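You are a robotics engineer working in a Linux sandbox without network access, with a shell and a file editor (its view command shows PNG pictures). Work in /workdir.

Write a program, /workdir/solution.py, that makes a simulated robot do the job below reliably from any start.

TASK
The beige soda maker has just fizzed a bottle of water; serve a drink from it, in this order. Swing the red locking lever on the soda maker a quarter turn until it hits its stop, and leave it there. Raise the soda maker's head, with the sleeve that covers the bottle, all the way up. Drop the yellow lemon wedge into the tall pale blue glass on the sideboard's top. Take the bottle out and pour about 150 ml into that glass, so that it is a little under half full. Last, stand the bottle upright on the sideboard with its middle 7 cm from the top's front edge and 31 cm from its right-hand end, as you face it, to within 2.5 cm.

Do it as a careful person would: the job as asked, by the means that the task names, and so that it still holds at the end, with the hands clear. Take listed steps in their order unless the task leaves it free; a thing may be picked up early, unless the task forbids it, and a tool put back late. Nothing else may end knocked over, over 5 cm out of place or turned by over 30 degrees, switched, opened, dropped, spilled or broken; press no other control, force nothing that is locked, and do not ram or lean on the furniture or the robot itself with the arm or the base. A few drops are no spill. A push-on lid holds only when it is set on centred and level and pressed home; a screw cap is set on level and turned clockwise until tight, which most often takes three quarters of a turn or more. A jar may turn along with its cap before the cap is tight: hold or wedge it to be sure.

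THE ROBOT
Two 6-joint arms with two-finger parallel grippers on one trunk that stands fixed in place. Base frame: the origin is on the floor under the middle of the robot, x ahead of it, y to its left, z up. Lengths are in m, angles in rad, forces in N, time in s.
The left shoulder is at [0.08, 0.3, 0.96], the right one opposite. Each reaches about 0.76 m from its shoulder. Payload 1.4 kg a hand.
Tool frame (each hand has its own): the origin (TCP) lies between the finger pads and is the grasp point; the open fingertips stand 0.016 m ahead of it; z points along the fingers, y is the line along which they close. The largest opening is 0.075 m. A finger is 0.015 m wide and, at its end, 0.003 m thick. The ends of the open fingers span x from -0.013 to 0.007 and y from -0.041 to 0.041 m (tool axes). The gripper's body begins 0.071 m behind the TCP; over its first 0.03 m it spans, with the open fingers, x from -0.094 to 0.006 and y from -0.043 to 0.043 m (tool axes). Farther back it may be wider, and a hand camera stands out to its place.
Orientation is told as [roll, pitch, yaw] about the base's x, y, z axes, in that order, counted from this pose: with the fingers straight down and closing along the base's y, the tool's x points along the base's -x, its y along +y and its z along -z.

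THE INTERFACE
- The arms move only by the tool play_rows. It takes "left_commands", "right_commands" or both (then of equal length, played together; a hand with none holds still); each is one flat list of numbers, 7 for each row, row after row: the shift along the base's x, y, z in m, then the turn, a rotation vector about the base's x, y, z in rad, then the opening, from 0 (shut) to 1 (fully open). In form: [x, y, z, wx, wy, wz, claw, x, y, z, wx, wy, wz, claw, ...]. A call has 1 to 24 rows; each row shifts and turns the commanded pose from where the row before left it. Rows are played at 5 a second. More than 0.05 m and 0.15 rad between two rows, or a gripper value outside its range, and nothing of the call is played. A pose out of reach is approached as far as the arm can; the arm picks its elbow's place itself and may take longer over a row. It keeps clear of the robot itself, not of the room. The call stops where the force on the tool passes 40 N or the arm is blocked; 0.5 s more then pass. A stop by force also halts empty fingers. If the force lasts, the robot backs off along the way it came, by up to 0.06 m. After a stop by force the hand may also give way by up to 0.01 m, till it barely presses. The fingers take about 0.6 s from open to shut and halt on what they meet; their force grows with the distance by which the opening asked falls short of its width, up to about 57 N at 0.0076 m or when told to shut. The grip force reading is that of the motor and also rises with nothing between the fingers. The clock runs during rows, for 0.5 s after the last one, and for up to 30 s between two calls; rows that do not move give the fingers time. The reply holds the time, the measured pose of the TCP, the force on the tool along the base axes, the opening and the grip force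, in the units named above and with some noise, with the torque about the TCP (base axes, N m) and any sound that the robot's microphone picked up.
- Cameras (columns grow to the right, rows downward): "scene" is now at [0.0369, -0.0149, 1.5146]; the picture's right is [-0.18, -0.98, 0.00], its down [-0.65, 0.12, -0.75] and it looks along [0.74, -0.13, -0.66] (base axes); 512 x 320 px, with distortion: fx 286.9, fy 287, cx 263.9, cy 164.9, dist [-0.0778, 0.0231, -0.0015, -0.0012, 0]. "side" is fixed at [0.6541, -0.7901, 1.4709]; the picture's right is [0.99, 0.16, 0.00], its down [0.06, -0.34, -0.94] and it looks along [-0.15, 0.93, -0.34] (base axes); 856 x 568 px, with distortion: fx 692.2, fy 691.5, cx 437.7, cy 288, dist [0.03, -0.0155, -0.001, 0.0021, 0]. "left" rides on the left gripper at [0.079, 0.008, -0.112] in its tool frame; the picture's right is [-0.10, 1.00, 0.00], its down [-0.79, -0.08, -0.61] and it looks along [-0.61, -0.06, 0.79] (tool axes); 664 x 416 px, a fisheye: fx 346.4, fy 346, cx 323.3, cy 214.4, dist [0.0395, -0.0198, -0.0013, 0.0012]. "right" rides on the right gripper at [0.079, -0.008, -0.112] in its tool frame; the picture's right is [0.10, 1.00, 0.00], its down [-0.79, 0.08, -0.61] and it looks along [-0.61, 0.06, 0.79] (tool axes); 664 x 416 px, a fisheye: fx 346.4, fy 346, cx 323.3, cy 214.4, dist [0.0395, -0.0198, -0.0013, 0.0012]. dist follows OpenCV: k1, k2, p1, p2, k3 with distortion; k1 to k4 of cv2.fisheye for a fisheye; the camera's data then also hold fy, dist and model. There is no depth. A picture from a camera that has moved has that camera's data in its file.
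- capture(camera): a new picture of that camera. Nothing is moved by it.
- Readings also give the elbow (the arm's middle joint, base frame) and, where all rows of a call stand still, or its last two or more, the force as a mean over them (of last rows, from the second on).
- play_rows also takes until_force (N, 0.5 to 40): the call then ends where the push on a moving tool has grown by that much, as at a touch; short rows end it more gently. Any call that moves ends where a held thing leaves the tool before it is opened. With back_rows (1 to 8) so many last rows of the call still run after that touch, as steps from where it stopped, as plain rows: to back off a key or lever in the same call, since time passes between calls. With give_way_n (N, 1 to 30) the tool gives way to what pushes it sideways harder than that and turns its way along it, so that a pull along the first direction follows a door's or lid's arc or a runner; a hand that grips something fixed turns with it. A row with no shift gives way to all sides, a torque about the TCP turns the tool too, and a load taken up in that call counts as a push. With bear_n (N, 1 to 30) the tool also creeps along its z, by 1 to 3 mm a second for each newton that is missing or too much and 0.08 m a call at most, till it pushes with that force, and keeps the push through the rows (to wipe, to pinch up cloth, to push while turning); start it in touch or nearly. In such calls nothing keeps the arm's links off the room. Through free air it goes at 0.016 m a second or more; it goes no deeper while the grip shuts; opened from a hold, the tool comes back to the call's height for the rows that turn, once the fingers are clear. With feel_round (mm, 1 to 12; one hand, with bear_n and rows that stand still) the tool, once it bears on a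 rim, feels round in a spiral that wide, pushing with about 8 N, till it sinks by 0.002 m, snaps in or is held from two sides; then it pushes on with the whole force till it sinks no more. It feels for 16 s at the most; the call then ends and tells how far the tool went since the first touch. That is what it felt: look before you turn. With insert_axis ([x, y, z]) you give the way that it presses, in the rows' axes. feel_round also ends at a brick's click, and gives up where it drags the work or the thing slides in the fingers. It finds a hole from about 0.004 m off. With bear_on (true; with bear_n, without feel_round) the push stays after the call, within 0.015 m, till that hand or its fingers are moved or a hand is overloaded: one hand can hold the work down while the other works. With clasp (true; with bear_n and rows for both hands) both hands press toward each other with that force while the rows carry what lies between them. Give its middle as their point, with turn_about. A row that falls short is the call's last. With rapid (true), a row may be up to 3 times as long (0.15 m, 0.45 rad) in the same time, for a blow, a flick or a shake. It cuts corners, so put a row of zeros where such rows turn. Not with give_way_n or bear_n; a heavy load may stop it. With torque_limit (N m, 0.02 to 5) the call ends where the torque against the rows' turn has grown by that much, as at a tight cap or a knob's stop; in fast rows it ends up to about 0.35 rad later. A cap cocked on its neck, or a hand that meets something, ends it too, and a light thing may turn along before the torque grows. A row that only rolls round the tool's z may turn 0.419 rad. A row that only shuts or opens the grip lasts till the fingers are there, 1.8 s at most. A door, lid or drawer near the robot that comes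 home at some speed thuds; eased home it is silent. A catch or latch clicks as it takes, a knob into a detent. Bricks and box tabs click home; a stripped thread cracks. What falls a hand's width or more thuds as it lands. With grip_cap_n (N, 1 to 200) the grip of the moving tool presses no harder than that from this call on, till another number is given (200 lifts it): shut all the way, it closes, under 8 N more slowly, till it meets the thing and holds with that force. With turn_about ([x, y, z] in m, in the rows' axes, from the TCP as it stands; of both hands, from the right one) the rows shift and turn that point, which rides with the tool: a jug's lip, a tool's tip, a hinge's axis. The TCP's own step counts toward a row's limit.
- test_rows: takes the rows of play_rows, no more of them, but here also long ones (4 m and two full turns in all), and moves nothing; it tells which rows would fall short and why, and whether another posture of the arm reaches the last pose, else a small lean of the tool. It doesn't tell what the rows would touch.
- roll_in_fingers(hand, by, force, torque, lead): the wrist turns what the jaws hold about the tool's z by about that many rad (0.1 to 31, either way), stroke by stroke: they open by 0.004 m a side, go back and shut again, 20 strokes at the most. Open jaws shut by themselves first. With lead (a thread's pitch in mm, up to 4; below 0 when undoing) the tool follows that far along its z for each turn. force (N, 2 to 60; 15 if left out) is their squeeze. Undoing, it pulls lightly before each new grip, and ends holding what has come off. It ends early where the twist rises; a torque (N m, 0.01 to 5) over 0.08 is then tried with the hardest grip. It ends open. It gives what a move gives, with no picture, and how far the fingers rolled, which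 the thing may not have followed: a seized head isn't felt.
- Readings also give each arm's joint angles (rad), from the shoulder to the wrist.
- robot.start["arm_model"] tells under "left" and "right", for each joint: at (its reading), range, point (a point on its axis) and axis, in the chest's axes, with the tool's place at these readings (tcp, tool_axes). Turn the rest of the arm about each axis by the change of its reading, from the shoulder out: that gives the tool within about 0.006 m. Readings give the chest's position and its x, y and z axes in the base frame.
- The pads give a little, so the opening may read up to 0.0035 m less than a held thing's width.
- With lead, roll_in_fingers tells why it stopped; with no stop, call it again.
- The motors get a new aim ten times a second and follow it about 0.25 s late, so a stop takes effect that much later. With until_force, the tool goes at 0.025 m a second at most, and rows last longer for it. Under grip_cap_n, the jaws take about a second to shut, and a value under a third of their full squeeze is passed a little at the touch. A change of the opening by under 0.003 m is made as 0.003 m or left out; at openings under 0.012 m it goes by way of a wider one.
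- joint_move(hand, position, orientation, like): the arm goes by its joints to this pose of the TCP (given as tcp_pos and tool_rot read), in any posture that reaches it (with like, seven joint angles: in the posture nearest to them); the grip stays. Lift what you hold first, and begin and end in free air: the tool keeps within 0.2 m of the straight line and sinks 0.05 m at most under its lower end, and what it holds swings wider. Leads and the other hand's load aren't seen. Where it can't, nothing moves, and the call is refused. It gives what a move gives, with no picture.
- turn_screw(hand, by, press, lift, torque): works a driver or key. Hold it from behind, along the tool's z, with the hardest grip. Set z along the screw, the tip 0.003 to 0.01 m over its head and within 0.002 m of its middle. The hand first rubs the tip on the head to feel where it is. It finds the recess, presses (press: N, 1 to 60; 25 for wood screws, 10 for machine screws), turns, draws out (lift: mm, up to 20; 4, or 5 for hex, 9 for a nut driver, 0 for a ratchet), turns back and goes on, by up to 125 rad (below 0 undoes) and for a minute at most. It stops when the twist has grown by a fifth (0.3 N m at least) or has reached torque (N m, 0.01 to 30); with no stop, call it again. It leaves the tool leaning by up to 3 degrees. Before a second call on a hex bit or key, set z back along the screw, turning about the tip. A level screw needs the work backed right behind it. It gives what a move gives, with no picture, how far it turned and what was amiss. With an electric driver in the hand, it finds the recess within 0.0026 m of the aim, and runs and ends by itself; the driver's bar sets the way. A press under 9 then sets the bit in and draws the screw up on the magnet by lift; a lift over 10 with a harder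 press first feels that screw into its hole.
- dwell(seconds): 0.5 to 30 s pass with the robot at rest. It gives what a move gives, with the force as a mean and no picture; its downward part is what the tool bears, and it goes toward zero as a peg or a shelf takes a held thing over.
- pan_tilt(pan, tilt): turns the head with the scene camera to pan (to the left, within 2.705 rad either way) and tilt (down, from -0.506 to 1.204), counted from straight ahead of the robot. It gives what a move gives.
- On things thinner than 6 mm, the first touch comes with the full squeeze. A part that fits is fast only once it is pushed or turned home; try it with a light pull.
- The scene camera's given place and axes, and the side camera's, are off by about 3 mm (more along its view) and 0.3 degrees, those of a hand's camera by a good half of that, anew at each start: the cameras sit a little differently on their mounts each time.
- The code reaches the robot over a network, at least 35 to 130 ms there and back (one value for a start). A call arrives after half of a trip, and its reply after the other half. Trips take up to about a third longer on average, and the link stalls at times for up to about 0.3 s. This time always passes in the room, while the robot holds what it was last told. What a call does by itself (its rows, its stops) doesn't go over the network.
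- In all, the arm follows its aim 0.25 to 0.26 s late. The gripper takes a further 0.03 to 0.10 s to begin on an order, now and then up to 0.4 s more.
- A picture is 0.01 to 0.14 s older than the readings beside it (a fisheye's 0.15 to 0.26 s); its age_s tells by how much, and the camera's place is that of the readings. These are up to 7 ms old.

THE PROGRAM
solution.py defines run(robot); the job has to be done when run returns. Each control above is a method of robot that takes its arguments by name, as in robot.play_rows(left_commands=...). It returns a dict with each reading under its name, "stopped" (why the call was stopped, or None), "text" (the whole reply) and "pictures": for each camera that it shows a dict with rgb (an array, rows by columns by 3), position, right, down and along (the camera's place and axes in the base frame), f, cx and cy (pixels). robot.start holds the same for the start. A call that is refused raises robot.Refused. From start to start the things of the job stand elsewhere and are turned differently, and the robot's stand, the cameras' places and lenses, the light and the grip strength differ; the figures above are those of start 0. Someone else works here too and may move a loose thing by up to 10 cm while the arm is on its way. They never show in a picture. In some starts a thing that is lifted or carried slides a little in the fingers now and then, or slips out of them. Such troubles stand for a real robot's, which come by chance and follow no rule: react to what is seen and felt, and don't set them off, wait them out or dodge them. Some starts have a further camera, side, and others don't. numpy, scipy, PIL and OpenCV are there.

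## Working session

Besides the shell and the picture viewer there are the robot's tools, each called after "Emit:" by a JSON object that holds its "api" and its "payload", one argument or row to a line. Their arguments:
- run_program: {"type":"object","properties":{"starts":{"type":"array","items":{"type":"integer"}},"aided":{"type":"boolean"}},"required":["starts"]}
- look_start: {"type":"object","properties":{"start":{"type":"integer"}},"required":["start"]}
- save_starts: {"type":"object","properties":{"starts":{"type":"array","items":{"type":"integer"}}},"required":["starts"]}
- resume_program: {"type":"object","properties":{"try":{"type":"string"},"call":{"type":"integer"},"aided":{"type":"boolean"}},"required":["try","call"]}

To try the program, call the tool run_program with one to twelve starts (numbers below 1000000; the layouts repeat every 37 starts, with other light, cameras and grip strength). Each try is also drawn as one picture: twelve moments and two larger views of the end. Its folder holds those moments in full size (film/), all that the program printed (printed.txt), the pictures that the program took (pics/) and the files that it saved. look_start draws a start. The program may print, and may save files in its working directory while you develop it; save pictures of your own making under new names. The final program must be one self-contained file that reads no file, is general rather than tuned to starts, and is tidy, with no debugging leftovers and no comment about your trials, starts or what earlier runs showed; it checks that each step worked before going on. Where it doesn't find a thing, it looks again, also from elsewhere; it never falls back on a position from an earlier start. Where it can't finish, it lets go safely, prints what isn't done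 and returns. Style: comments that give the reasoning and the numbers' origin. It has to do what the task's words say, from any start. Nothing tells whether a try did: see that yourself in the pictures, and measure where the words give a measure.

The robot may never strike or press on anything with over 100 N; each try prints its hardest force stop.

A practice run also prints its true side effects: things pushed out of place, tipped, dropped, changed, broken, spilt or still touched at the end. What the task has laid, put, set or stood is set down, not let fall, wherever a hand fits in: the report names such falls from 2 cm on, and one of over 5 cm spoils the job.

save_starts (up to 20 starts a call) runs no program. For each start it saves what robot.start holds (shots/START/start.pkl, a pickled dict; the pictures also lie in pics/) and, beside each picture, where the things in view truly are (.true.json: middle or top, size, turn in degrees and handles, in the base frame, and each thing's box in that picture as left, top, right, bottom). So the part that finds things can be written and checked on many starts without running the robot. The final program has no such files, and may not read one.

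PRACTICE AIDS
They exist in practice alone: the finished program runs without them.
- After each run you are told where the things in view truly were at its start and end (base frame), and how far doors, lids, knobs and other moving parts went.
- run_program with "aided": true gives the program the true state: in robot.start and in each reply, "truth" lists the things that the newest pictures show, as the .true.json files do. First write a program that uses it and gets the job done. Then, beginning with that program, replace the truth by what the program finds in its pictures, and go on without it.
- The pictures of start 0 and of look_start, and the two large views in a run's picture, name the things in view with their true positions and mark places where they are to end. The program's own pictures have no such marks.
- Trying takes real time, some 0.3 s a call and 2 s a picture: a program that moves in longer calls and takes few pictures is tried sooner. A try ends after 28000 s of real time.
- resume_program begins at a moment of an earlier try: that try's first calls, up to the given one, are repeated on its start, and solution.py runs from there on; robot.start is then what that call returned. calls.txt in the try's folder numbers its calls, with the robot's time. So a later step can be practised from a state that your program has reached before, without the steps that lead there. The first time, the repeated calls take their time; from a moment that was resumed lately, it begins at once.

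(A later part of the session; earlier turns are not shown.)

```bash
cd /workdir && cmp solution.py runs/057_start588/solution.py && echo same && wc -l solution.py && ls runs | tail -15 && cat runs/057_start588/calls.txt | sed -n 85,175p | cut -c1-200
```

```text
same
2358 solution.py
056_start576
056_start577
056_start578
057_start579
057_start580
057_start581
057_start582
057_start583
057_start584
057_start585
057_start586
057_start587
057_start588
057_start589
057_start590
85 143.6 s capture
86 143.7 s capture
87 148.2 s play_rows
88 148.3 s capture
89 150.3 s play_rows
90 150.4 s capture
91 152.5 s play_rows
92 153.3 s play_rows
93 154.0 s play_rows
94 154.8 s play_rows
95 156.3 s play_rows
96 158.9 s play_rows
97 160.4 s play_rows
98 161.5 s play_rows
99 166.0 s play_rows
100 166.0 s capture
101 166.3 s capture
102 167.4 s capture
103 167.5 s capture
104 171.2 s play_rows
105 171.3 s capture
106 173.4 s play_rows
107 174.2 s play_rows
108 174.2 s capture
109 176.2 s play_rows
110 176.9 s play_rows
111 178.5 s play_rows
112 180.2 s play_rows
113 181.7 s play_rows
114 182.7 s play_rows
115 186.5 s play_rows
116 186.6 s capture
117 186.9 s capture
118 187.6 s capture
119 187.7 s capture
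120 191.9 s play_rows
121 192.0 s capture
122 194.2 s play_rows
123 194.2 s capture
124 196.3 s play_rows
125 197.0 s play_rows
126 198.6 s play_rows
127 200.4 s play_rows
128 201.7 s play_rows
129 202.7 s play_rows
130 207.0 s play_rows
131 207.1 s capture
132 207.4 s capture
133 208.1 s capture
134 208.2 s capture
135 211.8 s play_rows
136 211.8 s capture
137 213.9 s play_rows
138 214.6 s play_rows
139 215.4 s play_rows
140 215.4 s capture
141 217.3 s play_rows
142 218.1 s play_rows
143 218.8 s play_rows
144 219.6 s play_rows
145 221.1 s play_rows
146 222.9 s play_rows
147 224.1 s joint_move
148 224.9 s joint_move
149 225.7 s joint_move
150 226.5 s joint_move
151 227.4 s joint_move
152 228.3 s joint_move
153 228.3 s capture
154 230.1 s joint_move
155 230.9 s joint_move
156 231.8 s joint_move
157 232.7 s joint_move
158 232.7 s capture
159 233.8 s capture
160 235.3 s joint_move
161 236.1 s joint_move
162 236.2 s capture
163 237.2 s joint_move
164 237.2 s capture
165 238.2 s joint_move
166 238.2 s capture
167 239.2 s joint_move
168 239.3 s capture
169 240.2 s joint_move
170 240.3 s capture
171 241.3 s joint_move
172 241.3 s capture
173 242.3 s joint_move
174 242.3 s capture
175 243.3 s joint_move
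```

```bash
cd /workdir && ls runs/057_start588/pics | grep png | tr '\n' ' '; ls runs/057_start588
```

```text
000_left.png 000_right.png 000_scene.png 000_side.png 001_scene.png 002_scene.png 003_scene.png 004_scene.png 005_scene.png 010_right.png 014_right.png 020_right.png 023_right.png 025_right.png 035_right.png 036_right.png 040_left.png 044_left.png 049_left.png 052_scene.png 053_scene.png 054_scene.png 055_scene.png 057_left.png 060_left.png 063_left.png 071_left.png 073_left.png 082_scene.png 083_scene.png 085_left.png 088_left.png 101_scene.png 102_scene.png 103_scene.png 104_scene.png 106_right.png 108_right.png 120_scene.png 121_scene.png 122_scene.png 123_scene.png 125_left.png 128_left.png 138_scene.png 139_scene.png 140_scene.png 141_scene.png 143_right.png 145_right.png 154_scene.png 155_scene.png 156_scene.png 157_scene.png 159_left.png 163_left.png 177_left.png 183_left.png 184_left.png 187_left.png 189_left.png 191_left.png 193_left.png 195_left.png 197_left.png 199_left.png 201_left.png 205_left.png 218_left.png 219_left.png 222_left.png 227_scene.png calls.txt
film
film.png
pics
printed.txt
solution.py
```

```bash
cd /workdir && python3 -c "
from PIL import Image
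import glob
names=['082_scene','101_scene','120_scene','138_scene','154_scene','227_scene']
ims=[Image.open('runs/057_start588/pics/%s.png'%n).convert('RGB') for n in names]
w,h=ims[0].size
s=Image.new('RGB',(w*3,h*2))
for i,im in enumerate(ims): s.paste(im,((i%3)*w,(i//3)*h))
s.save('v/b.png'); print(s.size)
"; cat runs/057_start588/printed.txt
```

```text
(1536, 640)
```

View /workdir/v/b.png

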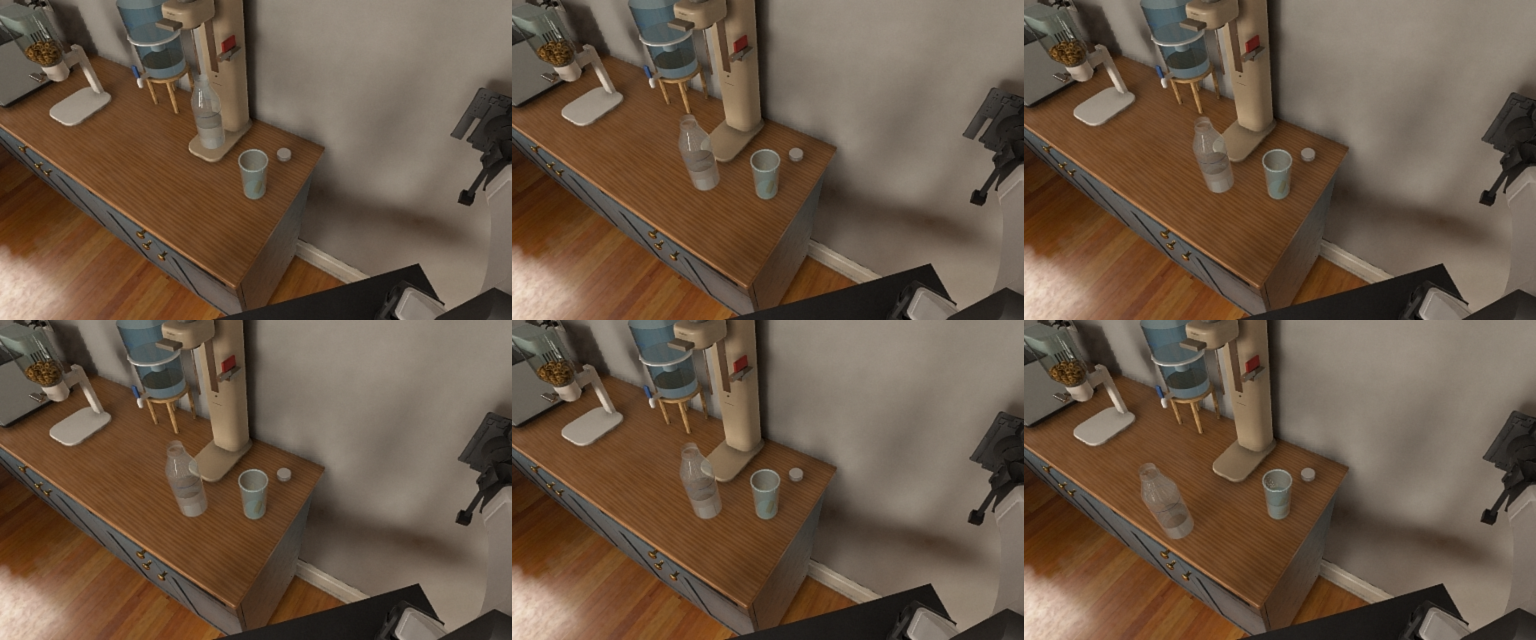

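View /workdir/runs/057_start588/film.png

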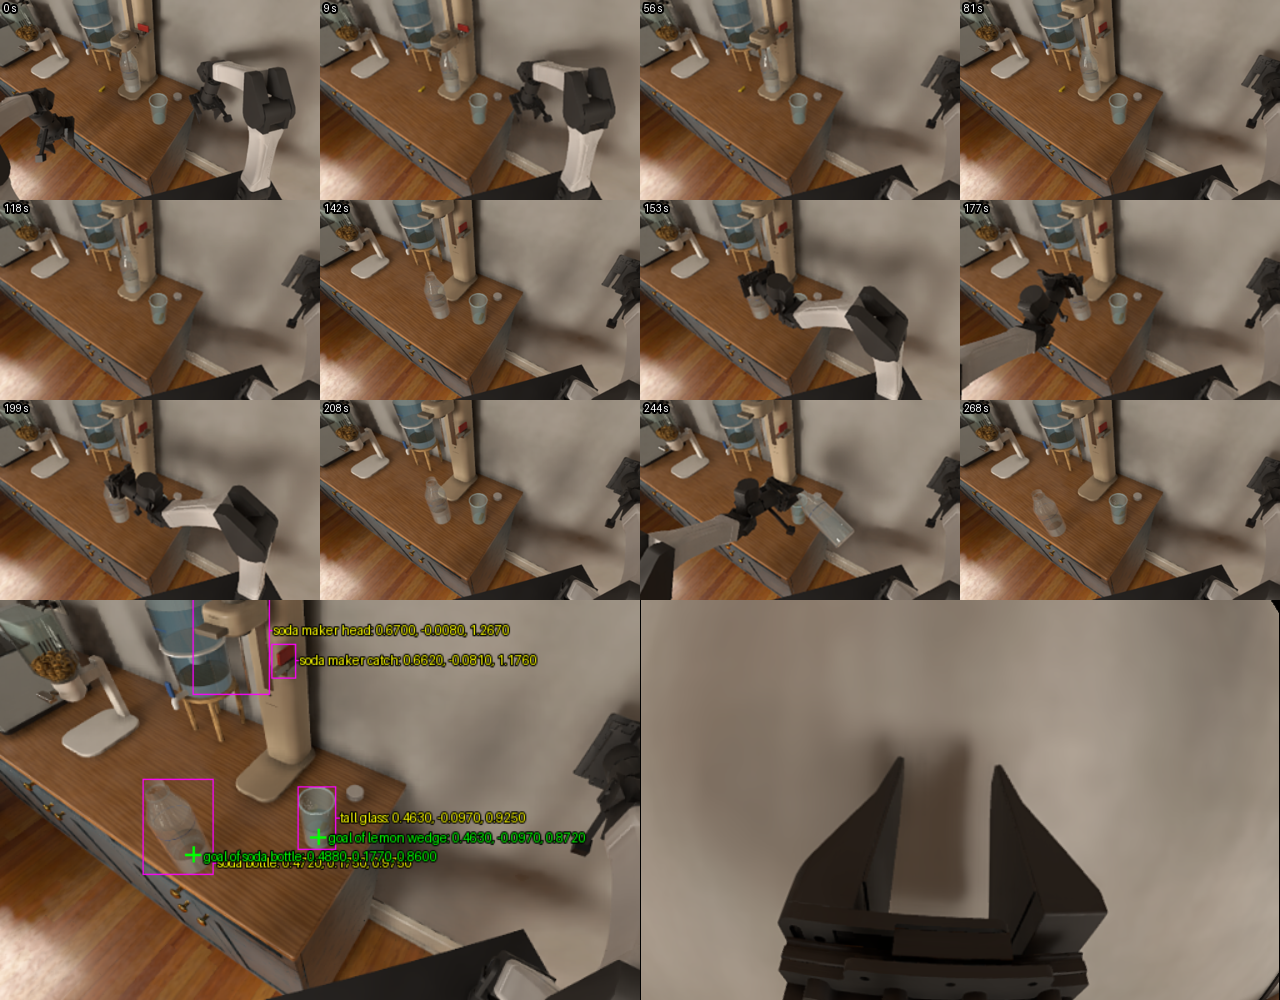

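```bash
cd /workdir && cat build.sh && cat dev/harness.py && ls src && cp solution.py /tmp/final_057.py
```

```text
#!/bin/bash
# build.sh extra.py : the program + development harness ; build.sh : the final program
cd /workdir
cat src/*.py > /tmp/final.py; cp /tmp/final.py dev/lib.py
cat /tmp/final.py "$@" > solution.py
python3 -m py_compile solution.py && echo built


# ================================================================ development harness
import sys, time, pickle, traceback, copy
sys.path.insert(0, '/workdir/dev')
from rec import Rec
_run = run
REC = None
def _mm(v): return np.round(np.asarray(v) * 1000).astype(int)
def _truth():
    T = REC.T; out = []
    if 'soda maker catch' in T: out.append(f"lever {T['soda maker catch']['now']:.0f} pivot {_mm(T['soda maker catch']['pivot'][:2])}")
    if 'soda maker head' in T: out.append(f"lift {135 - 1000 * T['soda maker head']['now']:.0f}")
    for n in ('lemon wedge', 'tall glass', 'soda bottle'):
        if n in T: out.append(f"{n.split()[-1]} {_mm(T[n]['centre'])}")
    return ' '.join(out)
def _describe(r):
    p, Rm = r.poses[0]; z = Rm[:, 2]; st = stance_of(r.arm.side, [r.poses[0]])[0]
    return (f"{r.arm.side[0]} c{r.cost:.2f} room {r.room*1000:.0f} spare {r.spare*1000:.0f} p {_mm(p)} az {np.degrees(azimuth(z)):.0f} pitch {np.degrees(np.arcsin(z[2])):.0f} wyaw {np.degrees(st[4]):.0f} roll {np.degrees(st[5]):.0f} gap {r.gap:.3f} "
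            + ' '.join(f"{k}={np.round(getattr(r, k), 3)}" for k in ('margin', 'width', 'hand') if hasattr(r, k)) + (f' F {np.linalg.norm(r.pushes, axis=1).round(1)}' if hasattr(r, 'pushes') else '') + (f" end {np.degrees(r.angles[-1]):.0f}" if hasattr(r, 'angles') else ''))
_depth = [0]
def _wrap_plan(name):
    f = globals()[name]
    def g(*a, **k):
        _depth[0] += 1
        try: r = f(*a, **k)
        finally: _depth[0] -= 1
        if not _depth[0]: REC.say(' ', name, _describe(r) if r else 'NONE')
        return r
    globals()[name] = g
for _n in [n for n in list(globals()) if n.startswith('plan_')]: _wrap_plan(_n)
def _wrap(owner, name, show=None, tag=False):
    f = getattr(owner, name, None) if owner else globals().get(name)
    if f is None: return
    def g(*a, **k):
        old = REC.tag
        if tag: REC.tag = name
        try: r = f(*a, **k)
        finally: REC.tag = old
        if show:
            s = show(r, *a)
            if s: REC.say('   ', name, s)
        return r
    setattr(owner, name, g) if owner else globals().__setitem__(name, g)
def _fit(r, *a): return f"score {r.score:.2f} n {len(r.hits)} shift {_mm(r.x[:3])} turn {np.degrees(r.x[3:6]).round(1)}" + (f" value {r.x[6]:.4f} +- {r.error[6]:.4f} part {r.part('flag'):.2f} {r.part('head'):.2f} | {_truth()}" if len(r.x) > 6 and r.error is not None else '')
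_wrap(None, 'camera_error', _fit); _wrap(None, 'fit_moving', _fit)
_learn = Arm.learn
def learn(arm, view, x):
    p = arm.pose()[0]; _learn(arm, view, x)
    REC.say('      learn', arm.side[0], f"cap {REC.n} moved {_mm(arm.pose()[0] - p)} total {_mm(arm.pose()[0] - arm.read()[0])} {np.degrees(turn_of(arm.pose()[1] @ arm.read()[1].T)).round(1)} at {_mm(arm.pose()[0])}")
Arm.learn = learn
_wrap(Arm, 'trim', lambda r, arm, *a: f"miss {_mm(arm.miss()[0])} {np.degrees(arm.miss()[1]).round(1)} lead {_mm(arm.lead[0])}")
_wrap(Arm, 'set_gap', lambda r, arm, gap, *a: f"{gap:.3f} -> {arm.gap():.4f} F {arm.value('grasp_force')} miss {_mm(arm.miss()[0])}")
_wrap(None, 'touch_down', lambda r, arm, pose, *a: f"at {_mm(r[0] - pose[0])} miss {_mm(arm.miss()[0])}")
_wrap(None, 'find_lemon', lambda r, *a: f"{r and (_mm(r.origin), round(np.degrees(r.yaw)))} true {REC.T.get('lemon wedge') and (_mm(REC.T['lemon wedge']['centre']), REC.T['lemon wedge'].get('yaw'))}")
_wrap(None, 'find_glass', lambda r, *a: f"{None if r is None else _mm(r)} true {REC.T.get('tall glass') and _mm(REC.T['tall glass']['centre'])}")
_wrap(None, 'find_near', lambda r, *a: f"{None if r is None else _mm(r)} | {_truth()}")
_wrap(None, 'bottle_holds', lambda r, *a: f"{r}")
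_wrap(None, 'tilt_to', lambda r, work, plan, tilt, *a: f"{np.degrees(tilt):.1f} miss {_mm(plan.arm.miss()[0])} {np.degrees(plan.arm.miss()[1]).round(1)} bottle {REC.T.get('soda bottle', {}).get('tilt', '')}")
_wrap(None, 'watch_glass', lambda r, *a: f"{r and round(r)} cap {REC.n}", True)
_wrap(Workplace, 'locate_glass', lambda r, w: f"floor change {np.subtract(*np.percentile(w.glass_floor - _floor.pop(), [85, 15])) if _floor else 0:.2f}" + (_floor.append(w.glass_floor) or ''))
_floor = []
_wrap(Workplace, 'locate_maker', lambda r, w: f"{_mm(w.maker.place(PIVOT))} {np.degrees(w.maker.yaw):.1f} | {_truth()}")
for _n in ('fix', 'measure', 'fix_by_glass', 'look_for'): _wrap(Workplace, _n, None, True)
for _n in ('sight_lemon',): _wrap(None, _n, None, True)
exec(open('/workdir/dev/extra.py').read())
def _logged(attempt):
    def at(w):
        REC.say('BEGIN', attempt.__name__); WORK[:] = [w]
        try: attempt(w)
        except Trouble as e: REC.say('TROUBLE', attempt.__name__, e, '|', _truth()); SEQ.append(f"{attempt.__name__}!({e})"); raise
        REC.say('END', attempt.__name__, '|', _truth()); SEQ.append(f"{attempt.__name__[:5]}{REC.last['time_s']:.0f}")
        if attempt.__name__ in ('swing_lever', 'squeeze_head') and 'soda maker catch' in REC.T: SEQ[-1] += f"<{REC.T['soda maker catch']['now']:.0f}>"
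    return at
STEPS[:] = [s._replace(attempt=_logged(globals()[s.attempt.__name__])) for s in STEPS[:globals().get('LAST', 9)]]
WORK = []
SEQ = []
def run(robot):
    global REC
    REC = Rec(robot)
    REC.say('START', _truth())
    try: _run(REC)
    except Exception: REC.say(traceback.format_exc()); SEQ.append(traceback.format_exc()[-200:])
    w = WORK and WORK[0]
    if w and w.poured and w.bottle is not None:
        left = bottle_holds(w.picture(), w.bottle)
        SEQ.append(f"| seen {w.poured:.0f} ml, bottle {w.fill + w.poured:.0f} -> {left and round(left)}")
        g = REC.T.get('goal of soda bottle')
        if g: SEQ.append(f"goal err {_mm(w.top.place(GOAL) - g['centre'])[:2]}")
    REC.say('FINISH', _truth())
    print(' '.join(SEQ), f"w{time.time() - REC.t0:.0f}")
_wrap(None, 'sight_grip', lambda r, w, arm: f"mouth {_mm(w.grip.mouth - MOUTH)} swivel {np.degrees(GRIP_PITCH - np.arcsin(w.grip.axes[2, 2])):.1f} gap {arm.gap():.4f} tilt {REC.T.get('soda bottle', {}).get('tilt', '')}", True)
10_geom.py
20_vision.py
25_things.py
30_arm.py
40_finding.py
50_workplace.py
55_top.py
60_maker.py
70_lemon.py
80_bottle.py
90_run.py
```

```bash
cd /workdir && grep -n "^def \|^class \|    def " solution.py | sed -n 1,250p
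```

```text
20:class Trouble(Exception):
24:class Hopeless(Trouble):
34:def unit(v):
38:def turn(v):
42:def turn_of(R):
46:def about(axis, angle):
55:def heading(angle):
59:def level(v):
64:def azimuth(v):
68:def wrap(angle):
75:def aim(yaw, pitch, roll=0.0):
80:def between(a, b, step=0.01, angle=0.06):
87:def along(poses, step=0.01, angle=0.06):
103:def mount(side):
107:def bearing(side, point):
111:def stance_of(side, poses):
125:def poses_of(side, stances):
132:def span_of(stances):
137:def stretched(stances, span):
144:def joints_for(side, poses):
157:def links_at(side, Q):
162:    def ray_at(angle):
188:def finger_points(gap, sign, depths=FINGER[:, 0], across=2):
194:def inside_finger(local):
202:def hand_balls(side, gap):
214:def block(middle, yaw, half_a, half_b, low, high, corner=0.0):
219:def post(middle, radius, low, high):
223:def distance_to(blocks, P):
234:def gaps_to(blocks, poses, balls):
240:def clearance(side, poses, balls, blocks):
248:class View:
251:    def __init__(self, camera):
267:    def _bend(self, a, b):
273:    def _swell(self, angle):
276:    def pixel(self, P):
288:    def ray(self, pixels):
303:    def on_level(self, pixels, z):
307:    def correct(self, shift, twist):
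311:    def sample(self, pixels, image=None):
316:    def shows(self, pixels, margin=3):
321:    def rim(self, solid):
329:    def cover(self, solid, grow=0):
337:    def edges(self):
348:    def blobs(self, mask, least):
359:def rounded_box(a, b, z, corner=0.0, edge=0.0):
370:def lathe(*profile):
376:def behind(solid, eye, P):
385:class Outline:
388:    def __init__(self, view, solids, spacing):
415:    def points(self, solids, further=0.0):
419:    def slopes(self, shape, x, spread):
424:    def steps(self, reach):
435:class Fit:
438:    def __init__(self, x, hits=np.zeros(0), names=np.zeros(0, str), error=None):
442:    def part(self, name):
447:def settle(view, shape, x, guess, spread, widths=(3.0, 1.8, 1.1), spacing=3.0):
467:def seek(view, shape, guesses, spread, reach, tries=4):
496:def as_seen(solids, eye, x):
502:def camera_error(view, solids, shift, twist):
516:def slight_error(view, solids, guess=np.zeros(6)):
556:def moved(solids, place):
560:def glass_inside(z):
565:def glass_holds(z):
571:def tilt_that_leaves(ml):
581:class Frame:
584:    def __init__(self, x, y, yaw=0.0):
587:    def place(self, local):
590:    def local(self, point):
594:class Maker(Frame):
595:    def __init__(self, x, y, yaw, lever=0.0, lift=0.0):
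599:    def solids(self, bottle=True):
604:    def changed(self, **numbers):
608:    def body_blocks(self):
613:    def head_blocks(self):
623:    def lever_blocks(self):
631:def bottle_blocks(foot):
647:def span_table(extra):
659:class Arm:
662:    def __init__(self, robot, readings, side):
676:    def start_afresh(self):
685:    def value(self, name):
688:    def gap(self):
691:    def raw(self):
695:    def read(self):
699:    def unerring(self, pose):
704:    def true(self, pose):
707:    def pose(self):
710:    def meant(self):
713:    def as_read(self, poses):
717:    def spare(self, poses):
722:    def balls(self, gap):
725:    def hide_in(self, view):
735:    def rows_for(self, q):
748:    def rows_through(self, poses, speed, push=None):
767:    def play(self, rows, **options):
779:    def follow(self, poses, speed=0.1, rest=0, push=None):
782:    def hop(self):
796:    def carry(self, poses, push=None):
802:    def miss(self):
807:    def trim(self, within=0.0015, times=3):
822:    def set_gap(self, gap, **options):
826:    def has_lost_it(self):
830:    def let_go(self, gap):
834:    def in_tool_frame(self, picture):
852:    def look(self):
860:    def learn(self, view, x):
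871:    def on_trial(self):
883:def backed(pose, by, rise=0.0):
888:class Plan:
891:    def __init__(self, arm, gap, poses, cost=0.0, **details):
896:    def backed(self, by, k=0):
899:    def gaps(self, blocks, poses=None):
902:    def way_in(self, blocks, k=0):
908:def best_plan(plans, room, wanted=0.005, least_spare=0.007):
928:def find_way(arm, start, goal, gap, blocks, risk):
943:    def room(plan):
953:def thinned(start, poses, step=0.075, angle=0.42):
970:def edge_match(view, solids, parts=None):
978:def is_red(view):
983:def is_yellow(view):
988:def find_maker(view):
1004:def find_top(view, maker):
1006:    def tones_at(frame, a, b, z):
1010:    def first_end(tones, seen):
1040:def find_glass(view, spots):
1058:def floor_colours(view, glass):
1065:def find_lemon(view, may_lie_at):
1067:    def patch_of(frame):
1091:def fit_moving(view, maker, name, shift, twist):
1096:    def shape(x):
1110:def find_near(view, solids, foot, within):
1119:def under_neck(view, foot):
1121:    def placed(x, points):
1126:    def fit(lean, shift):
1138:def unrolled(view, axis, radii, heights):
1146:def bottle_holds(view, foot):
1161:def water_lines(view, glass):
1182:class Workplace:
1185:    def __init__(self, robot):
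1204:    def holder(self, name):
1207:    def other(self, arm):
1210:    def bottle_is_inside(self):
1213:    def under(self, point):
1220:    def picture(self, camera="scene"):
1228:    def look_for(self, name, finder):
1248:    def survey(self):
1256:    def locate_top(self):
1257:        def finder(view):
1264:    def is_free(self, spots, beyond=0.0):
1269:    def overhang(self, spots):
1273:    def locate_glass(self):
1284:        def finder(view):
1294:    def locate_maker(self):
1298:        def finder(view):
1309:    def read_lever(self):
1315:    def locate_bottle(self):
1317:        def finder(view):
1328:    def look_round(self):
1337:    def blocks(self, *without):
1359:    def choose(self, plans, room, **options):
1366:    def travel(self, arm, pose, gap=None):
1371:    def go(self, arm, pose, gap=None):
1386:    def park(self, *arms):
1399:    def back_off(self):
1415:    def fix(self, arm, off=NEARLY_RIGHT, least=GOOD_FIT):
1424:    def fix_by_glass(self, arm, off):
1436:    def measure(self, arm, name, expected, off=NEARLY_RIGHT):
1452:    def stand_off(self, plan):
1459:    def check_reach(self, plan):
1465:    def approach(self, plan):
1481:def lowest_tip(R, gap):
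1487:def over(pose):
1492:def room_on_top(work, plan):
1500:def face_maker(work, arm, near):
1515:def hover(work, plan):
1523:def touch_down(arm, pose):
1540:def plan_nudge(work):
1553:def nudge_maker(work, part):
1580:def lever_stroke(arm, maker, R, gap, finger, radius, end, dip, cost):
1605:def lever_plans(work, tight):
1627:def plan_lever(work):
1631:    def room(plan):
1646:def swing_lever(work):
1665:def is_at_stop(angle, doubt):
1676:def plan_squeeze(work):
1701:def squeeze_head(work):
1729:def plan_lift(work):
1740:    def room(plan):
1746:def lift_head(work):
1776:def wedge_balls(way):
1781:def pinching(spot, R):
1786:def lifting(work, pose):
1793:def pick_plans(work, arm, lemon):
1808:def plan_drop(work, arm, wedge):
1821:def plan_pick(work, lemon):
1832:def plan_pull(work, lemon):
1852:def lemon_on_top(work, view):
1853:    def may_lie_at(spot):
1861:def sight_lemon(arm, spot, leeway):
1874:def reach_down(work, plan, lemon):
1884:def pull_lemon(work, plan, lemon):
1892:def pick_lemon(work, plan, lemon):
1909:def plan_handover(work, arm):
1922:def lay_lemon_down(work, plan):
1935:def drop_lemon(work, plan):
1963:def serve_lemon(work):
2006:class Grip:
2009:    def __init__(self, x=np.zeros(4)):
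2013:    def place(self, points):
2017:    def balls(self):
2021:    def standing(self, foot, yaw):
2026:    def pouring(self, glass, yaw, hand, tilt):
2034:def is_on_pads(arm):
2039:def sight_grip(work, arm):
2043:    def shape(x):
2057:def weight(work):
2061:def room_with_bottle(work, arm, poses, blocks):
2065:def plan_pour(work, arm):
2079:def plan_stand(work, arm, foot):
2089:def plan_take(work):
2106:    def room(plan):
2114:def take_bottle(work):
2135:def tilt_to(work, plan, tilt, push=None):
2139:def watch_glass(work, arm):
2156:def let_run(work, plan, tilt, onset, most):
2181:def pour(work, plan):
2215:def stand_bottle(work, plan):
2239:def plan_stand_aside(work, arm, for_other=True):
2253:def is_poured(work):
2257:def needs_new_grip(work, arm, leeway):
2264:def pour_drink(work):
2280:def is_in_place(work):
2285:def put_bottle_in_place(work):
2308:def steps_left(work):
2312:def work_through(work):
2335:def clear_hands(work):
2349:def run(robot):
```

```bash
cd /workdir && sed -n 1995,2358p solution.py
```

```text
GRIP_PITCH = deg(8)
MOUTH = np.array([-0.009, 0.0, 0.009])  # its mouth in the tool frame, with the fingers just above its cone
WANTED = 150.0                          # ml
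GOAL = [0.07, 0.31, TOP]                # from the top's front edge and from its right-hand end
# While it tilts (degrees): how far its mouth is short of the glass's middle and above the rim, and the hand's turn.
# Turned round the neck, the lower finger slopes down to the glass, so that no water runs back along it.
# The more it is turned, the more the bottle's weight swivels it in the fingers.
POUR_PATH = np.array([[0, 0.12, 0.13, 0], [30, 0.07, 0.12, 0], [55, 0.03, 0.10, 4], [72, 0.018, 0.07, 12],
                      [79, 0.014, 0.05, 12], [83, 0.013, 0.045, 12]])


class Grip:
    """How the bottle sits in the hand: its mouth shifted by x[:3] in the tool frame, and swivelled by x[3]."""

    def __init__(self, x=np.zeros(4)):
        self.slid, self.mouth = x[0], MOUTH + x[:3]
        self.axes = aim(0, GRIP_PITCH - x[3])  # the tool's, while the bottle is upright

    def place(self, points):
        """Points of the bottle, from its foot, in the tool frame."""
        return self.mouth + (points - BOTTLE_H * UP) @ self.axes

    def balls(self):
        heights, radii = np.array([0.03, 0.06, 0.09, 0.12, 0.15, 0.185, 0.215]), [0.042] * 5 + [0.028, 0.018]
        return np.c_[self.place(heights[:, None] * UP), radii]

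    def standing(self, foot, yaw):
        """The hand's pose with the bottle upright on that spot."""
        R = about(2, yaw) @ self.axes
        return foot + BOTTLE_H * UP - R @ self.mouth, R

    def pouring(self, glass, yaw, hand, tilt):
        """The hand's pose when it has rolled to its left (hand 1) or right."""
        out = heading(yaw + hand * QUARTER)
        short, high, turned = (np.interp(np.degrees(tilt), POUR_PATH[:, 0], POUR_PATH[:, k]) for k in (1, 2, 3))
        R = turn(tilt * np.cross(UP, out)) @ about(2, yaw + hand * deg(turned)) @ self.axes
        return glass - short * out + (RIM + high) * UP - R @ self.mouth, R


def is_on_pads(arm):
    """On the pads, the neck reads 0.0345 m wide. Behind them, where the fingers hold it badly, under 0.031 m."""
    return arm.gap() > 0.0325


def sight_grip(work, arm):
    """See how the bottle sits now. The neck leaves it some 0.017 m to slide, and it may swivel."""
    view, (p, R), last = arm.look(), arm.pose(), work.grip.place(0 * UP)

    def shape(x):
        return {name: p + Grip(x).place(solid) @ R.T for name, solid in {**BOTTLE, **NECK}.items()}

    depths = (-0.006, 0.001) if is_on_pads(arm) else (-0.024, -0.017)
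    guesses = np.array(list(itertools.product((-0.002, 0.005, 0.012), [0], depths, deg(np.arange(-12, 37, 8)))))
    fits = [settle(view, shape, guess, guess * [1, 0, 1, 1], np.array([0.005, 0.002, 0.003, 0.07]), (5, 3, 1.8, 1.1))
            for guess in guesses]
    # From this close, the clear bottle's edges are faint. So nearness to the last grip counts, too.
    fit = max(fits, key=lambda fit: fit.score - np.linalg.norm(Grip(fit.x).place(0 * UP) - last))
    if fit.score > FAIR_FIT / 2:
        work.grip = Grip(fit.x)
        arm.load = work.grip.balls()


def weight(work):
    return 0.0098 * (work.fill + 60) * UP  # the empty bottle weighs about 60 g


def room_with_bottle(work, arm, poses, blocks):
    return clearance(arm.side, poses, np.vstack([hand_balls(arm.side, 0.035), work.grip.balls()]), blocks).min()


def plan_pour(work, arm):
    """The side of the glass that the bottle comes from is the better one, as it is carried less far."""
    plans, start = [], arm.meant()[0] if work.bottle is None else work.bottle + BOTTLE_H * UP
    for off, hand in itertools.product(deg(np.arange(-50, 51, 10)), (1, -1)):
        yaw = bearing(arm.side, work.glass) + off
        poses = [work.grip.pouring(work.glass, yaw, hand, tilt) for tilt in deg([0, 15, 30, 45, 60, 75, 92])]
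        cost = 0.3 * abs(off) + 0.4 * np.linalg.norm(poses[0][0] - start)
        plans.append(Plan(arm, 0.035, poses, cost, yaw=yaw, hand=hand))
    blocks, glass = work.blocks("bottle", "glass", "top"), [post(work.glass, GLASS_R, TOP, RIM)]
    return work.choose(plans, lambda plan: min(room_with_bottle(work, arm, plan.poses, blocks) - 0.01,
                                               room_with_bottle(work, arm, plan.poses[:4], glass)),
                       wanted=0.012, least_spare=0.015)


def plan_stand(work, arm, foot):
    plans = [Plan(arm, FULL_GAP, [work.grip.standing(foot + up * UP, yaw) for up in (0, 0.04)], 0.3 * abs(off),
                  foot=foot, yaw=yaw)
             for off in deg(np.arange(-50, 51, 10)) for yaw in [bearing(arm.side, foot) + off]]
    blocks = work.blocks("bottle", "top")
    return work.choose(plans, lambda plan: min(
        room_with_bottle(work, arm, plan.poses, blocks),
        plan.gaps(blocks, [backed(plan.poses[0], by) for by in (0, 0.05, 0.1)]).min()), wanted=0.01, least_spare=0.012)


def plan_take(work):
    """Under the nozzle it has 0.007 m to rise, so it slides off the maker's base first, and not to the top's very edge.

    A hand that can also pour comes first."""
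    foot, plans = work.bottle, []
    ends = [foot + 0.035 * UP] if foot[2] == TOP else [
        work.maker.place(-0.125 * heading(out) + (BASE_TOP + 0.012) * UP) for out in deg(np.arange(-45, 76, 15))]
    for arm in work.arms:
        then = plan_stand(work, arm, work.top.place(GOAL)) if is_poured(work) else plan_pour(work, arm)
        for off, end in itertools.product(deg(np.arange(-50, 51, 10)), ends):
            yaw = bearing(arm.side, foot) + off
            free = foot + 0.01 * UP if foot[2] == TOP else foot - 0.033 * heading(yaw)
            cost = 0.3 * abs(off) + 0.05 * (1 + level(end - free) @ heading(yaw))
            cost += (then.cost if then else 2.5) + 4 * max(0.07 - work.top.local(end)[0], 0)
            plans.append(Plan(arm, FULL_GAP, [work.grip.standing(spot, yaw) for spot in (foot, free, end)], cost))
    blocks, above = work.blocks("bottle", "base", "top", "head"), work.maker.head_blocks()

    def room(plan):
        way_in, way_out = [backed(plan.poses[0], by) for by in (0, 0.03, 0.06, 0.1)], along(plan.poses, 0.02)
        return min(plan.gaps(blocks + above, way_in).min(), room_with_bottle(work, plan.arm, way_out, blocks),
                   gaps_to(above, way_out, hand_balls(plan.arm.side, 0.035)).min())

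    return work.choose(plans, room, wanted=0.008, least_spare=0.012)


def take_bottle(work):
    if work.fill is None:
        work.fill = work.look_for("the water in the bottle", lambda view: bottle_holds(view, work.bottle))
    work.grip = Grip()
    plan = plan_take(work)
    if not plan:
        raise Trouble("no hand gets at the bottle")
    arm, heavy = plan.arm, weight(work)
    work.approach(plan)
    arm.set_gap(0, grip_cap_n=200)
    if not -0.004 < arm.gap() - 2 * NECK_R < 0.008:  # a little low, the fingers meet the cone
        raise Trouble("the fingers missed the bottle's neck")
    # The soft arm is told to bear the weight, and somewhat more against its own friction.
    arm.holds, arm.load, arm.push_at = "bottle", work.grip.balls(), work.grip.place(0.08 * UP)
    arm.goal, work.bottle = arm.read(), None
    offset, rows = arm.meant()[0] - plan.poses[0][0], []
    for (p, R), speed, share in zip(plan.poses, (0.03, 0.04, 0.06), (0.89, 1.07, 1.22)):
        rows += arm.rows_through([(p + offset, R)], speed, share * heavy)
    arm.play(rows)


def tilt_to(work, plan, tilt, push=None):
    plan.arm.carry([work.grip.pouring(work.glass, plan.yaw, plan.hand, tilt)], push)


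def watch_glass(work, arm):
    """The ml in the glass, or None if no water shows. The same picture keeps the bottle's mouth over the glass.

    Edges seen through the glass stay where they were in the first picture. With these taken off, they score
    under 0.05, and water over 0.07."""
    view = arm.look()
    fit = slight_error(view, moved(GLASS, work.glass))
    if fit.score < FAIR_FIT:
        raise Trouble("the glass went out of sight")
    arm.learn(view, fit.x)
    ml, scores = water_lines(view, work.glass)
    if work.lines_before is None:
        work.lines_before = np.maximum(maximum_filter(scores, 15) - 0.02, 0)
    scores = scores - work.lines_before
    return ml[scores.argmax()] if scores.max() > 0.06 else None


def let_run(work, plan, tilt, onset, most):
    """Tilt on until the water in the glass, with what is still to come, makes the amount. Returns the last tilt.

    By the bottle's shape, a degree lets out some 33 ml, over about 2.5 s. The tilt is known only to a degree
    or so, so it grows slowly, and what is seen in the glass tells when to stop."""
    then, before, rate, waited = 0.0, None, 15.0, 0
    for _ in range(25):
        tilt_to(work, plan, tilt)
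        seen, now = watch_glass(work, plan.arm), plan.arm.readings["time_s"]
        work.poured = seen or work.poured
        ml = seen or before and before + rate * (now - then)  # where ripples hide it, the water still rises
        if ml:
            rate = np.clip((ml - before) / (now - then), 0, 30) if before else rate
            if ml + 12 + 0.5 * rate > WANTED:  # some 12 ml follow while the bottle tilts back
                break
            if ml + 2.5 * rate < WANTED and seen:
                tilt += deg(0.6)
        elif tilt < most:
            tilt = min(tilt + deg(1.5 if tilt < onset else 0.7), most)
        elif (waited := waited + 1) > 2:
            break
        then, before = now, ml
    return tilt


def pour(work, plan):
    arm, full = plan.arm, work.fill + work.poured
    onset, most = tilt_that_leaves(work.fill) + deg(0.5), tilt_that_leaves(full - WANTED) + deg(2)
    steps = [tilt for tilt in deg([30, 55]) if tilt < onset - deg(20)]
    try:
        for tilt in steps + [onset - deg(14)]:
            tilt_to(work, plan, tilt)
        work.fix_by_glass(arm, FAR_OFF)
        sight_grip(work, arm)
        if needs_new_grip(work, arm, 0.009):
            raise Trouble("the bottle slid in the fingers")
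        tilt_to(work, plan, onset - deg(7))
        arm.trim(0.005, 2)
        tilt, work.lines_before = onset - deg(2), None
        # Each round ends with a surer look, at still water. If none shows, the bottle tilts less than the hand.
        for further in deg([0, 2, 4, 6]):
            known, tilt = work.poured, let_run(work, plan, tilt, onset, most + further)
            tilt_to(work, plan, tilt - deg(8))
            arm.robot.dwell(seconds=0.7)
            work.poured = watch_glass(work, arm) or known
            if work.poured > WANTED - 15:
                break
            tilt -= deg(0.3)
    finally:
        work.fill = full - work.poured
        if not arm.has_lost_it():
            for tilt in steps[::-1] + [0]:
                tilt_to(work, plan, tilt, 1.25 * weight(work))
    if not work.poured:
        raise Hopeless("no water shows in the glass")
    if not is_poured(work):
        raise Trouble("too little water shows in the glass")


def stand_bottle(work, plan):
    arm, work.plan = plan.arm, plan
    work.travel(arm, plan.poses[1])
    work.fix(arm, FAR_OFF)
    sight_grip(work, arm)
    p, R = work.grip.standing(plan.foot, plan.yaw)
    arm.carry([(p + 0.018 * UP, R)])
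    arm.trim(0.006, 2)
    work.fix(arm)
    # With the push taken off, the bottle's own weight sets it down. With nothing under it, it sinks by 0.02 m.
    down, bearing_it = (p - 0.002 * UP, R), arm.push
    arm.play([row for push in (bearing_it, 1.5 * UP, -0.5 * UP) for row in arm.rows_through([down], 0.04, push)]
             + [STILL])
    if arm.miss()[0][2] > 0.011:
        arm.carry([plan.poses[1]], bearing_it)
        raise Trouble("the bottle doesn't meet the top")
    p, R = arm.pose()
    work.bottle = (p + R @ work.grip.place(0 * UP)) * [1, 1, 0] + TOP * UP
    arm.let_go(FULL_GAP)
    arm.follow([(p - 0.1 * level(R[:, 2]) + 0.02 * UP, R)], 0.1, push=0 * UP)
    work.park(arm)
    work.locate_bottle()


def plan_stand_aside(work, arm, for_other=True):
    """A near place to stand the bottle for the while, not where it is to end, and in reach of the other hand."""
    spots = work.top.place([[a, b, TOP] for a in np.arange(0.06, 0.2, 0.03) for b in np.arange(0.08, 0.7, 0.03)])
    spots = spots[work.is_free(spots) & (np.linalg.norm(spots - work.top.place(GOAL), axis=1) > 0.055)]
    ways = np.linalg.norm(spots - work.under(arm.meant()[0]), axis=1)
    blocks, hands, least, best = work.blocks("top"), {arm: 0, work.other(arm) if for_other else arm: 0}, np.inf, None
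    for cost, foot in zip(1.5 * np.sort(ways), spots[ways.argsort()]):
        if cost < least and distance_to(blocks, foot + 0.01 * UP) > 0.06:
            plans = [plan_stand(work, hand, foot) for hand in hands]
            if all(plans) and (cost := cost + sum(plan.cost for plan in plans)) < least:
                least, best = cost, plans[0]
    return best


def is_poured(work):
    return work.poured > WANTED - 25


def needs_new_grip(work, arm, leeway):
    """Held by its lip or behind the pads, it may break out when tilted. If no grip lasts, that is risked."""
    is_poor = work.grip.slid > leeway or not is_on_pads(arm)
    work.slides += is_poor
    return is_poor and work.slides < 4


def pour_drink(work):
    if not work.holder("bottle"):
        take_bottle(work)
    arm = work.holder("bottle")
    plan = work.plan = plan_pour(work, arm)
    if plan:
        work.travel(arm, plan.poses[0])
        sight_grip(work, arm)
        if not needs_new_grip(work, arm, 0.006):
            return pour(work, plan)
    aside = plan_stand_aside(work, arm, for_other=not plan)
    if not aside:
        raise Trouble("the bottle can't be brought to the glass")
    stand_bottle(work, aside)


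def is_in_place(work):
    """Of the 0.025 m allowed, 0.009 m are kept back for the errors in seeing the bottle and the top's corner."""
    return work.bottle is not None and np.linalg.norm(work.bottle - work.top.place(GOAL)) < 0.016


def put_bottle_in_place(work):
    if not work.holder("bottle"):
        take_bottle(work)
    arm = work.holder("bottle")
    plan = plan_stand(work, arm, work.top.place(GOAL)) or plan_stand_aside(work, arm)
    if not plan:
        raise Trouble("the bottle can't be brought to its place")
    stand_bottle(work, plan)


# ---------------------------------------------------------------- the job

Step = collections.namedtuple("Step", "name is_done attempt goes vital", defaults=[True])
STEPS = [Step("swing the lever to its stop", lambda work: work.maker.lever == QUARTER or work.maker.lift >= LOOSE,
              swing_lever, 10),
         Step("loosen the maker's head", lambda work: work.maker.lift >= LOOSE, squeeze_head, 7),
         Step("raise the maker's head", lambda work: work.maker.lift == HEAD_TRAVEL, lift_head, 4),
         Step("leave the lever at its stop", lambda work: work.maker.lever == QUARTER, swing_lever, 2, vital=False),
         Step("drop the lemon wedge into the glass", lambda work: work.lemon_served, serve_lemon, 7),
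         Step("pour the drink", is_poured, pour_drink, 8),
         Step("stand the bottle in its place", is_in_place, put_bottle_in_place, 5)]


def steps_left(work):
    return [step for step in STEPS if work.maker is None or not step.is_done(work)]


def work_through(work):
    """Always go at the first step that isn't done. Only one that the others don't depend on may be given up."""
    goes, reason = collections.Counter(), "it didn't work"
    while steps := [step for step in steps_left(work) if step.vital or goes[step] < step.goes]:
        step, work.plan = steps[0], None
        if goes[step] == step.goes:
            raise Trouble(reason)
        goes[step] += 1
        try:
            step.attempt(work)
            work.failed = []
        except Hopeless:
            raise
        except Trouble as trouble:
            reason = str(trouble)
            work.failed += [work.plan] if work.plan else []
            with contextlib.suppress(Trouble):  # the next go, with what is known so far, may still work
                work.back_off()
                work.look_round()
            if work.bottle is not None and not work.bottle_is_inside():
                work.locate_bottle()  # if it stands nowhere, it is no use going on


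def clear_hands(work):
    """Set down what a hand still holds, and take both hands away."""
    work.failed = []
    with contextlib.suppress(Trouble):
        if work.holder("wedge"):
            lay_lemon_down(work, work.pick)
        if arm := work.holder("bottle"):
            plan = plan_stand(work, arm, work.top.place(GOAL)) or plan_stand_aside(work, arm, for_other=False)
            if plan:
                stand_bottle(work, plan)
    with contextlib.suppress(Trouble):
        work.park(*work.arms)


def run(robot):
    work = Workplace(robot)
    try:
        work.survey()
        work_through(work)
    except Trouble as trouble:
        print(f"Given up, because {trouble}.")
    clear_hands(work)
    for step in steps_left(work):
        print(f"Not done: {step.name}.")
```

```bash
cd /workdir && sed -n 755,835p solution.py; cat dev/extra.py; cat dev/rec.py
```

```text
                  for a, b, elbow in zip(fine, fine[1:], np.abs(np.diff(np.log(bend))))]
        cost = np.cumsum([0] + shares)
        push = self.push if push is None else np.asarray(push, float)
        count = max(1, int(np.ceil(max(cost[-1], np.linalg.norm(push - self.push) / 4))))  # 4 N fill a row
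        picks = [np.abs(cost - c).argmin() for c in np.linspace(0, cost[-1], count + 1)[:-1]] + [-1]
        Q, rows = joints_for(self.side, [fine[k] for k in picks])[0], []
        for before, q, self.push in zip(Q, Q[1:], np.linspace(self.push, push, count + 1)[1:]):
            self.slack = np.clip(self.slack + (q - before) / 0.0015, -1, 1)
            rows += self.rows_for(q)
        self.goal = fine[-1]
        return rows

    def play(self, rows, **options):
        """Play rows of (shift, turn), and collect what was heard."""
        for first in range(0, len(rows), 24):
            flat = [float(v) for row in rows[first:first + 24] for v in (*row, self.opening)]
            reply = self.robot.play_rows(**{f"{self.side}_commands": flat}, **options)
            self.readings.update(reply)
            self.heard += "".join(line for line in reply["text"].splitlines() if line.startswith("heard"))
            short = max(map(float, re.findall(r"short by ([\d.]+) m", reply["text"])), default=0)
            if reply["stopped"] or short > 0.006:
                self.start_afresh()
                raise Trouble(f"the {self.side} hand was stopped: {reply['stopped'] or 'out of reach'}")

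    def follow(self, poses, speed=0.1, rest=0, push=None):
        self.play(self.rows_through(poses, speed, push) + [STILL] * rest)

    def hop(self):
        """Go to the pose last worked out by a joint move, which a sagging load can't stop as it stops rows."""
        p, R = self.told
        angles = Rotation.from_matrix(R @ FINGERS_DOWN).as_euler("xyz")
        try:
            self.readings.update(self.robot.joint_move(hand=self.side, position=p.tolist(), orientation=angles.tolist(),
                                                       like=list(self.value("joint angles"))))
            stopped = self.readings["stopped"]
        except self.robot.Refused as refusal:
            stopped = str(refusal)
        if stopped:
            self.start_afresh()
            raise Trouble(f"the {self.side} hand was stopped with its load: {stopped}")

    def carry(self, poses, push=None):
        """Go through the poses with a load, in hops so short that it neither sloshes nor swings wide."""
        for pose in along([self.meant()] + poses, 0.08, 0.45)[1:]:
            self.rows_through([pose], 0.1, push)
            self.hop()

    def miss(self):
        """Shift and turn from where the hand reads to where it is meant to."""
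        p, R = self.read()
        return self.goal[0] - p, turn_of(self.goal[1] @ R.T)

    def trim(self, within=0.0015, times=3):
        """In free air, make up what the hand still misses its goal by."""
        for _ in range(times):
            d, w = self.miss()
            if np.linalg.norm(d) < within and np.linalg.norm(w) < 12 * within:
                return
            q, now = joints_for(self.side, [self.goal, self.read()])[0]
            self.slack = np.where(np.abs(q - now) > 0.002, np.sign(q - now), self.slack)
            share = min(0.85, 0.02 / np.linalg.norm(d))
            if self.holds != "bottle" and np.linalg.norm(self.lead[0] + share * d) > 0.011:  # friction takes 0.008 m
                raise Trouble(f"something holds the {self.side} hand back")
            self.lead = (self.lead[0] + share * d, turn(share * w) @ self.lead[1])
            rows = self.rows_for(q)
            self.hop() if self.holds == "bottle" else self.play(rows)

    def set_gap(self, gap, **options):
        self.opening = float(np.clip(gap / FULL_GAP, 0, 1))
        self.play([STILL] * 3, **options)

    def has_lost_it(self):
        """Fingers that shut on nothing read under 0.003 m, and the thinnest thing held is 0.012 m wide."""
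        return self.holds is not None and self.gap() < 0.007

    def let_go(self, gap):
        self.holds, self.load = None, self.load[:0]
        self.set_gap(gap, grip_cap_n=200)

    def in_tool_frame(self, picture):
        """The view from this hand, its fingers masked. The open fingers' clearest outline tells how the camera sits."""
# development only: logs calls and keeps pictures with the truth
import pickle,time,sys,glob,os
import numpy as np
np.set_printoptions(precision=4,suppress=True,linewidth=200)
def key(r): return (round(r.get('time_s',0),1),tuple(r['left_tcp_pos']),tuple(r['right_tcp_pos']))
class Rec:
    def __init__(s,robot):
        s._r=robot;s.t0=time.time();s.start=robot.start;s.Refused=robot.Refused;s.n=0;s.calls=0;s.f=open('log.txt','w');s.last=dict(robot.start);s.tag=''
        s.T={};s.take(robot.start.get('truth',[]));s.raw=open('raw.txt','w');s.snap=None;s.states=open('states.pkl','wb')
    def take(s,L):
        for t in L:
            if t.get('centre',[0,0,0])[2]<1.45: s.T[t['name']]=t
    def say(s,*a): print(f"[{s.calls} {s.last.get('time_s',0):.0f}s w{time.time()-s.t0:.0f}]",*a,file=s.f,flush=True)
    def restored(s):
        if 'left_tcp_pos' not in s.start: return None
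        k=key(s.start);out=None
        for f in sorted(glob.glob('/workdir/runs/*/states.pkl')):
            with open(f,'rb') as h:
                try:
                    while 1:
                        kk,st=pickle.load(h)
                        if -0.1<k[0]-kk[0]<1.5 and np.abs(np.array(kk[1:])-k[1:]).max()<0.0012: out=st
                except Exception: pass
        return out
    def __getattr__(s,name):
        f=getattr(s._r,name)
        def call(**kw):
            r=f(**kw);s.calls+=1;s.last.update(r)
            s.take(r.get('truth',[]))
            if s.snap and 'left_tcp_pos' in r: pickle.dump((key(r),s.snap()),s.states);s.states.flush()
            print(s.calls,name,{k:(len(v)//7 if k.endswith('commands') else v) for k,v in kw.items()},r['text'].replace('\n',' | '),file=s.raw,flush=True)
            extra=[l for l in r['text'].split('\n') if not l.startswith(('left_','right_','chest','head','time_s','left joints','right joints','stops so far','taken'))]
            if extra and name!='test_rows': s.say('   !!',extra)
            if name=='capture':
                c=kw['camera'];s.n+=1
                pickle.dump({'cam':r['pictures'][c],'read':{k:v for k,v in s.last.items() if k not in('pictures','truth')},'T':dict(s.T),'name':c,'tag':s.tag,'call':s.calls},open(f'cap{s.n:02d}_{c}_{s.tag}.pkl','wb'))
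            return r
        return call
```

```bash
cd /workdir && cat dev/extra.py | head -20; ./build.sh dev/harness.py
```

```text
built
```

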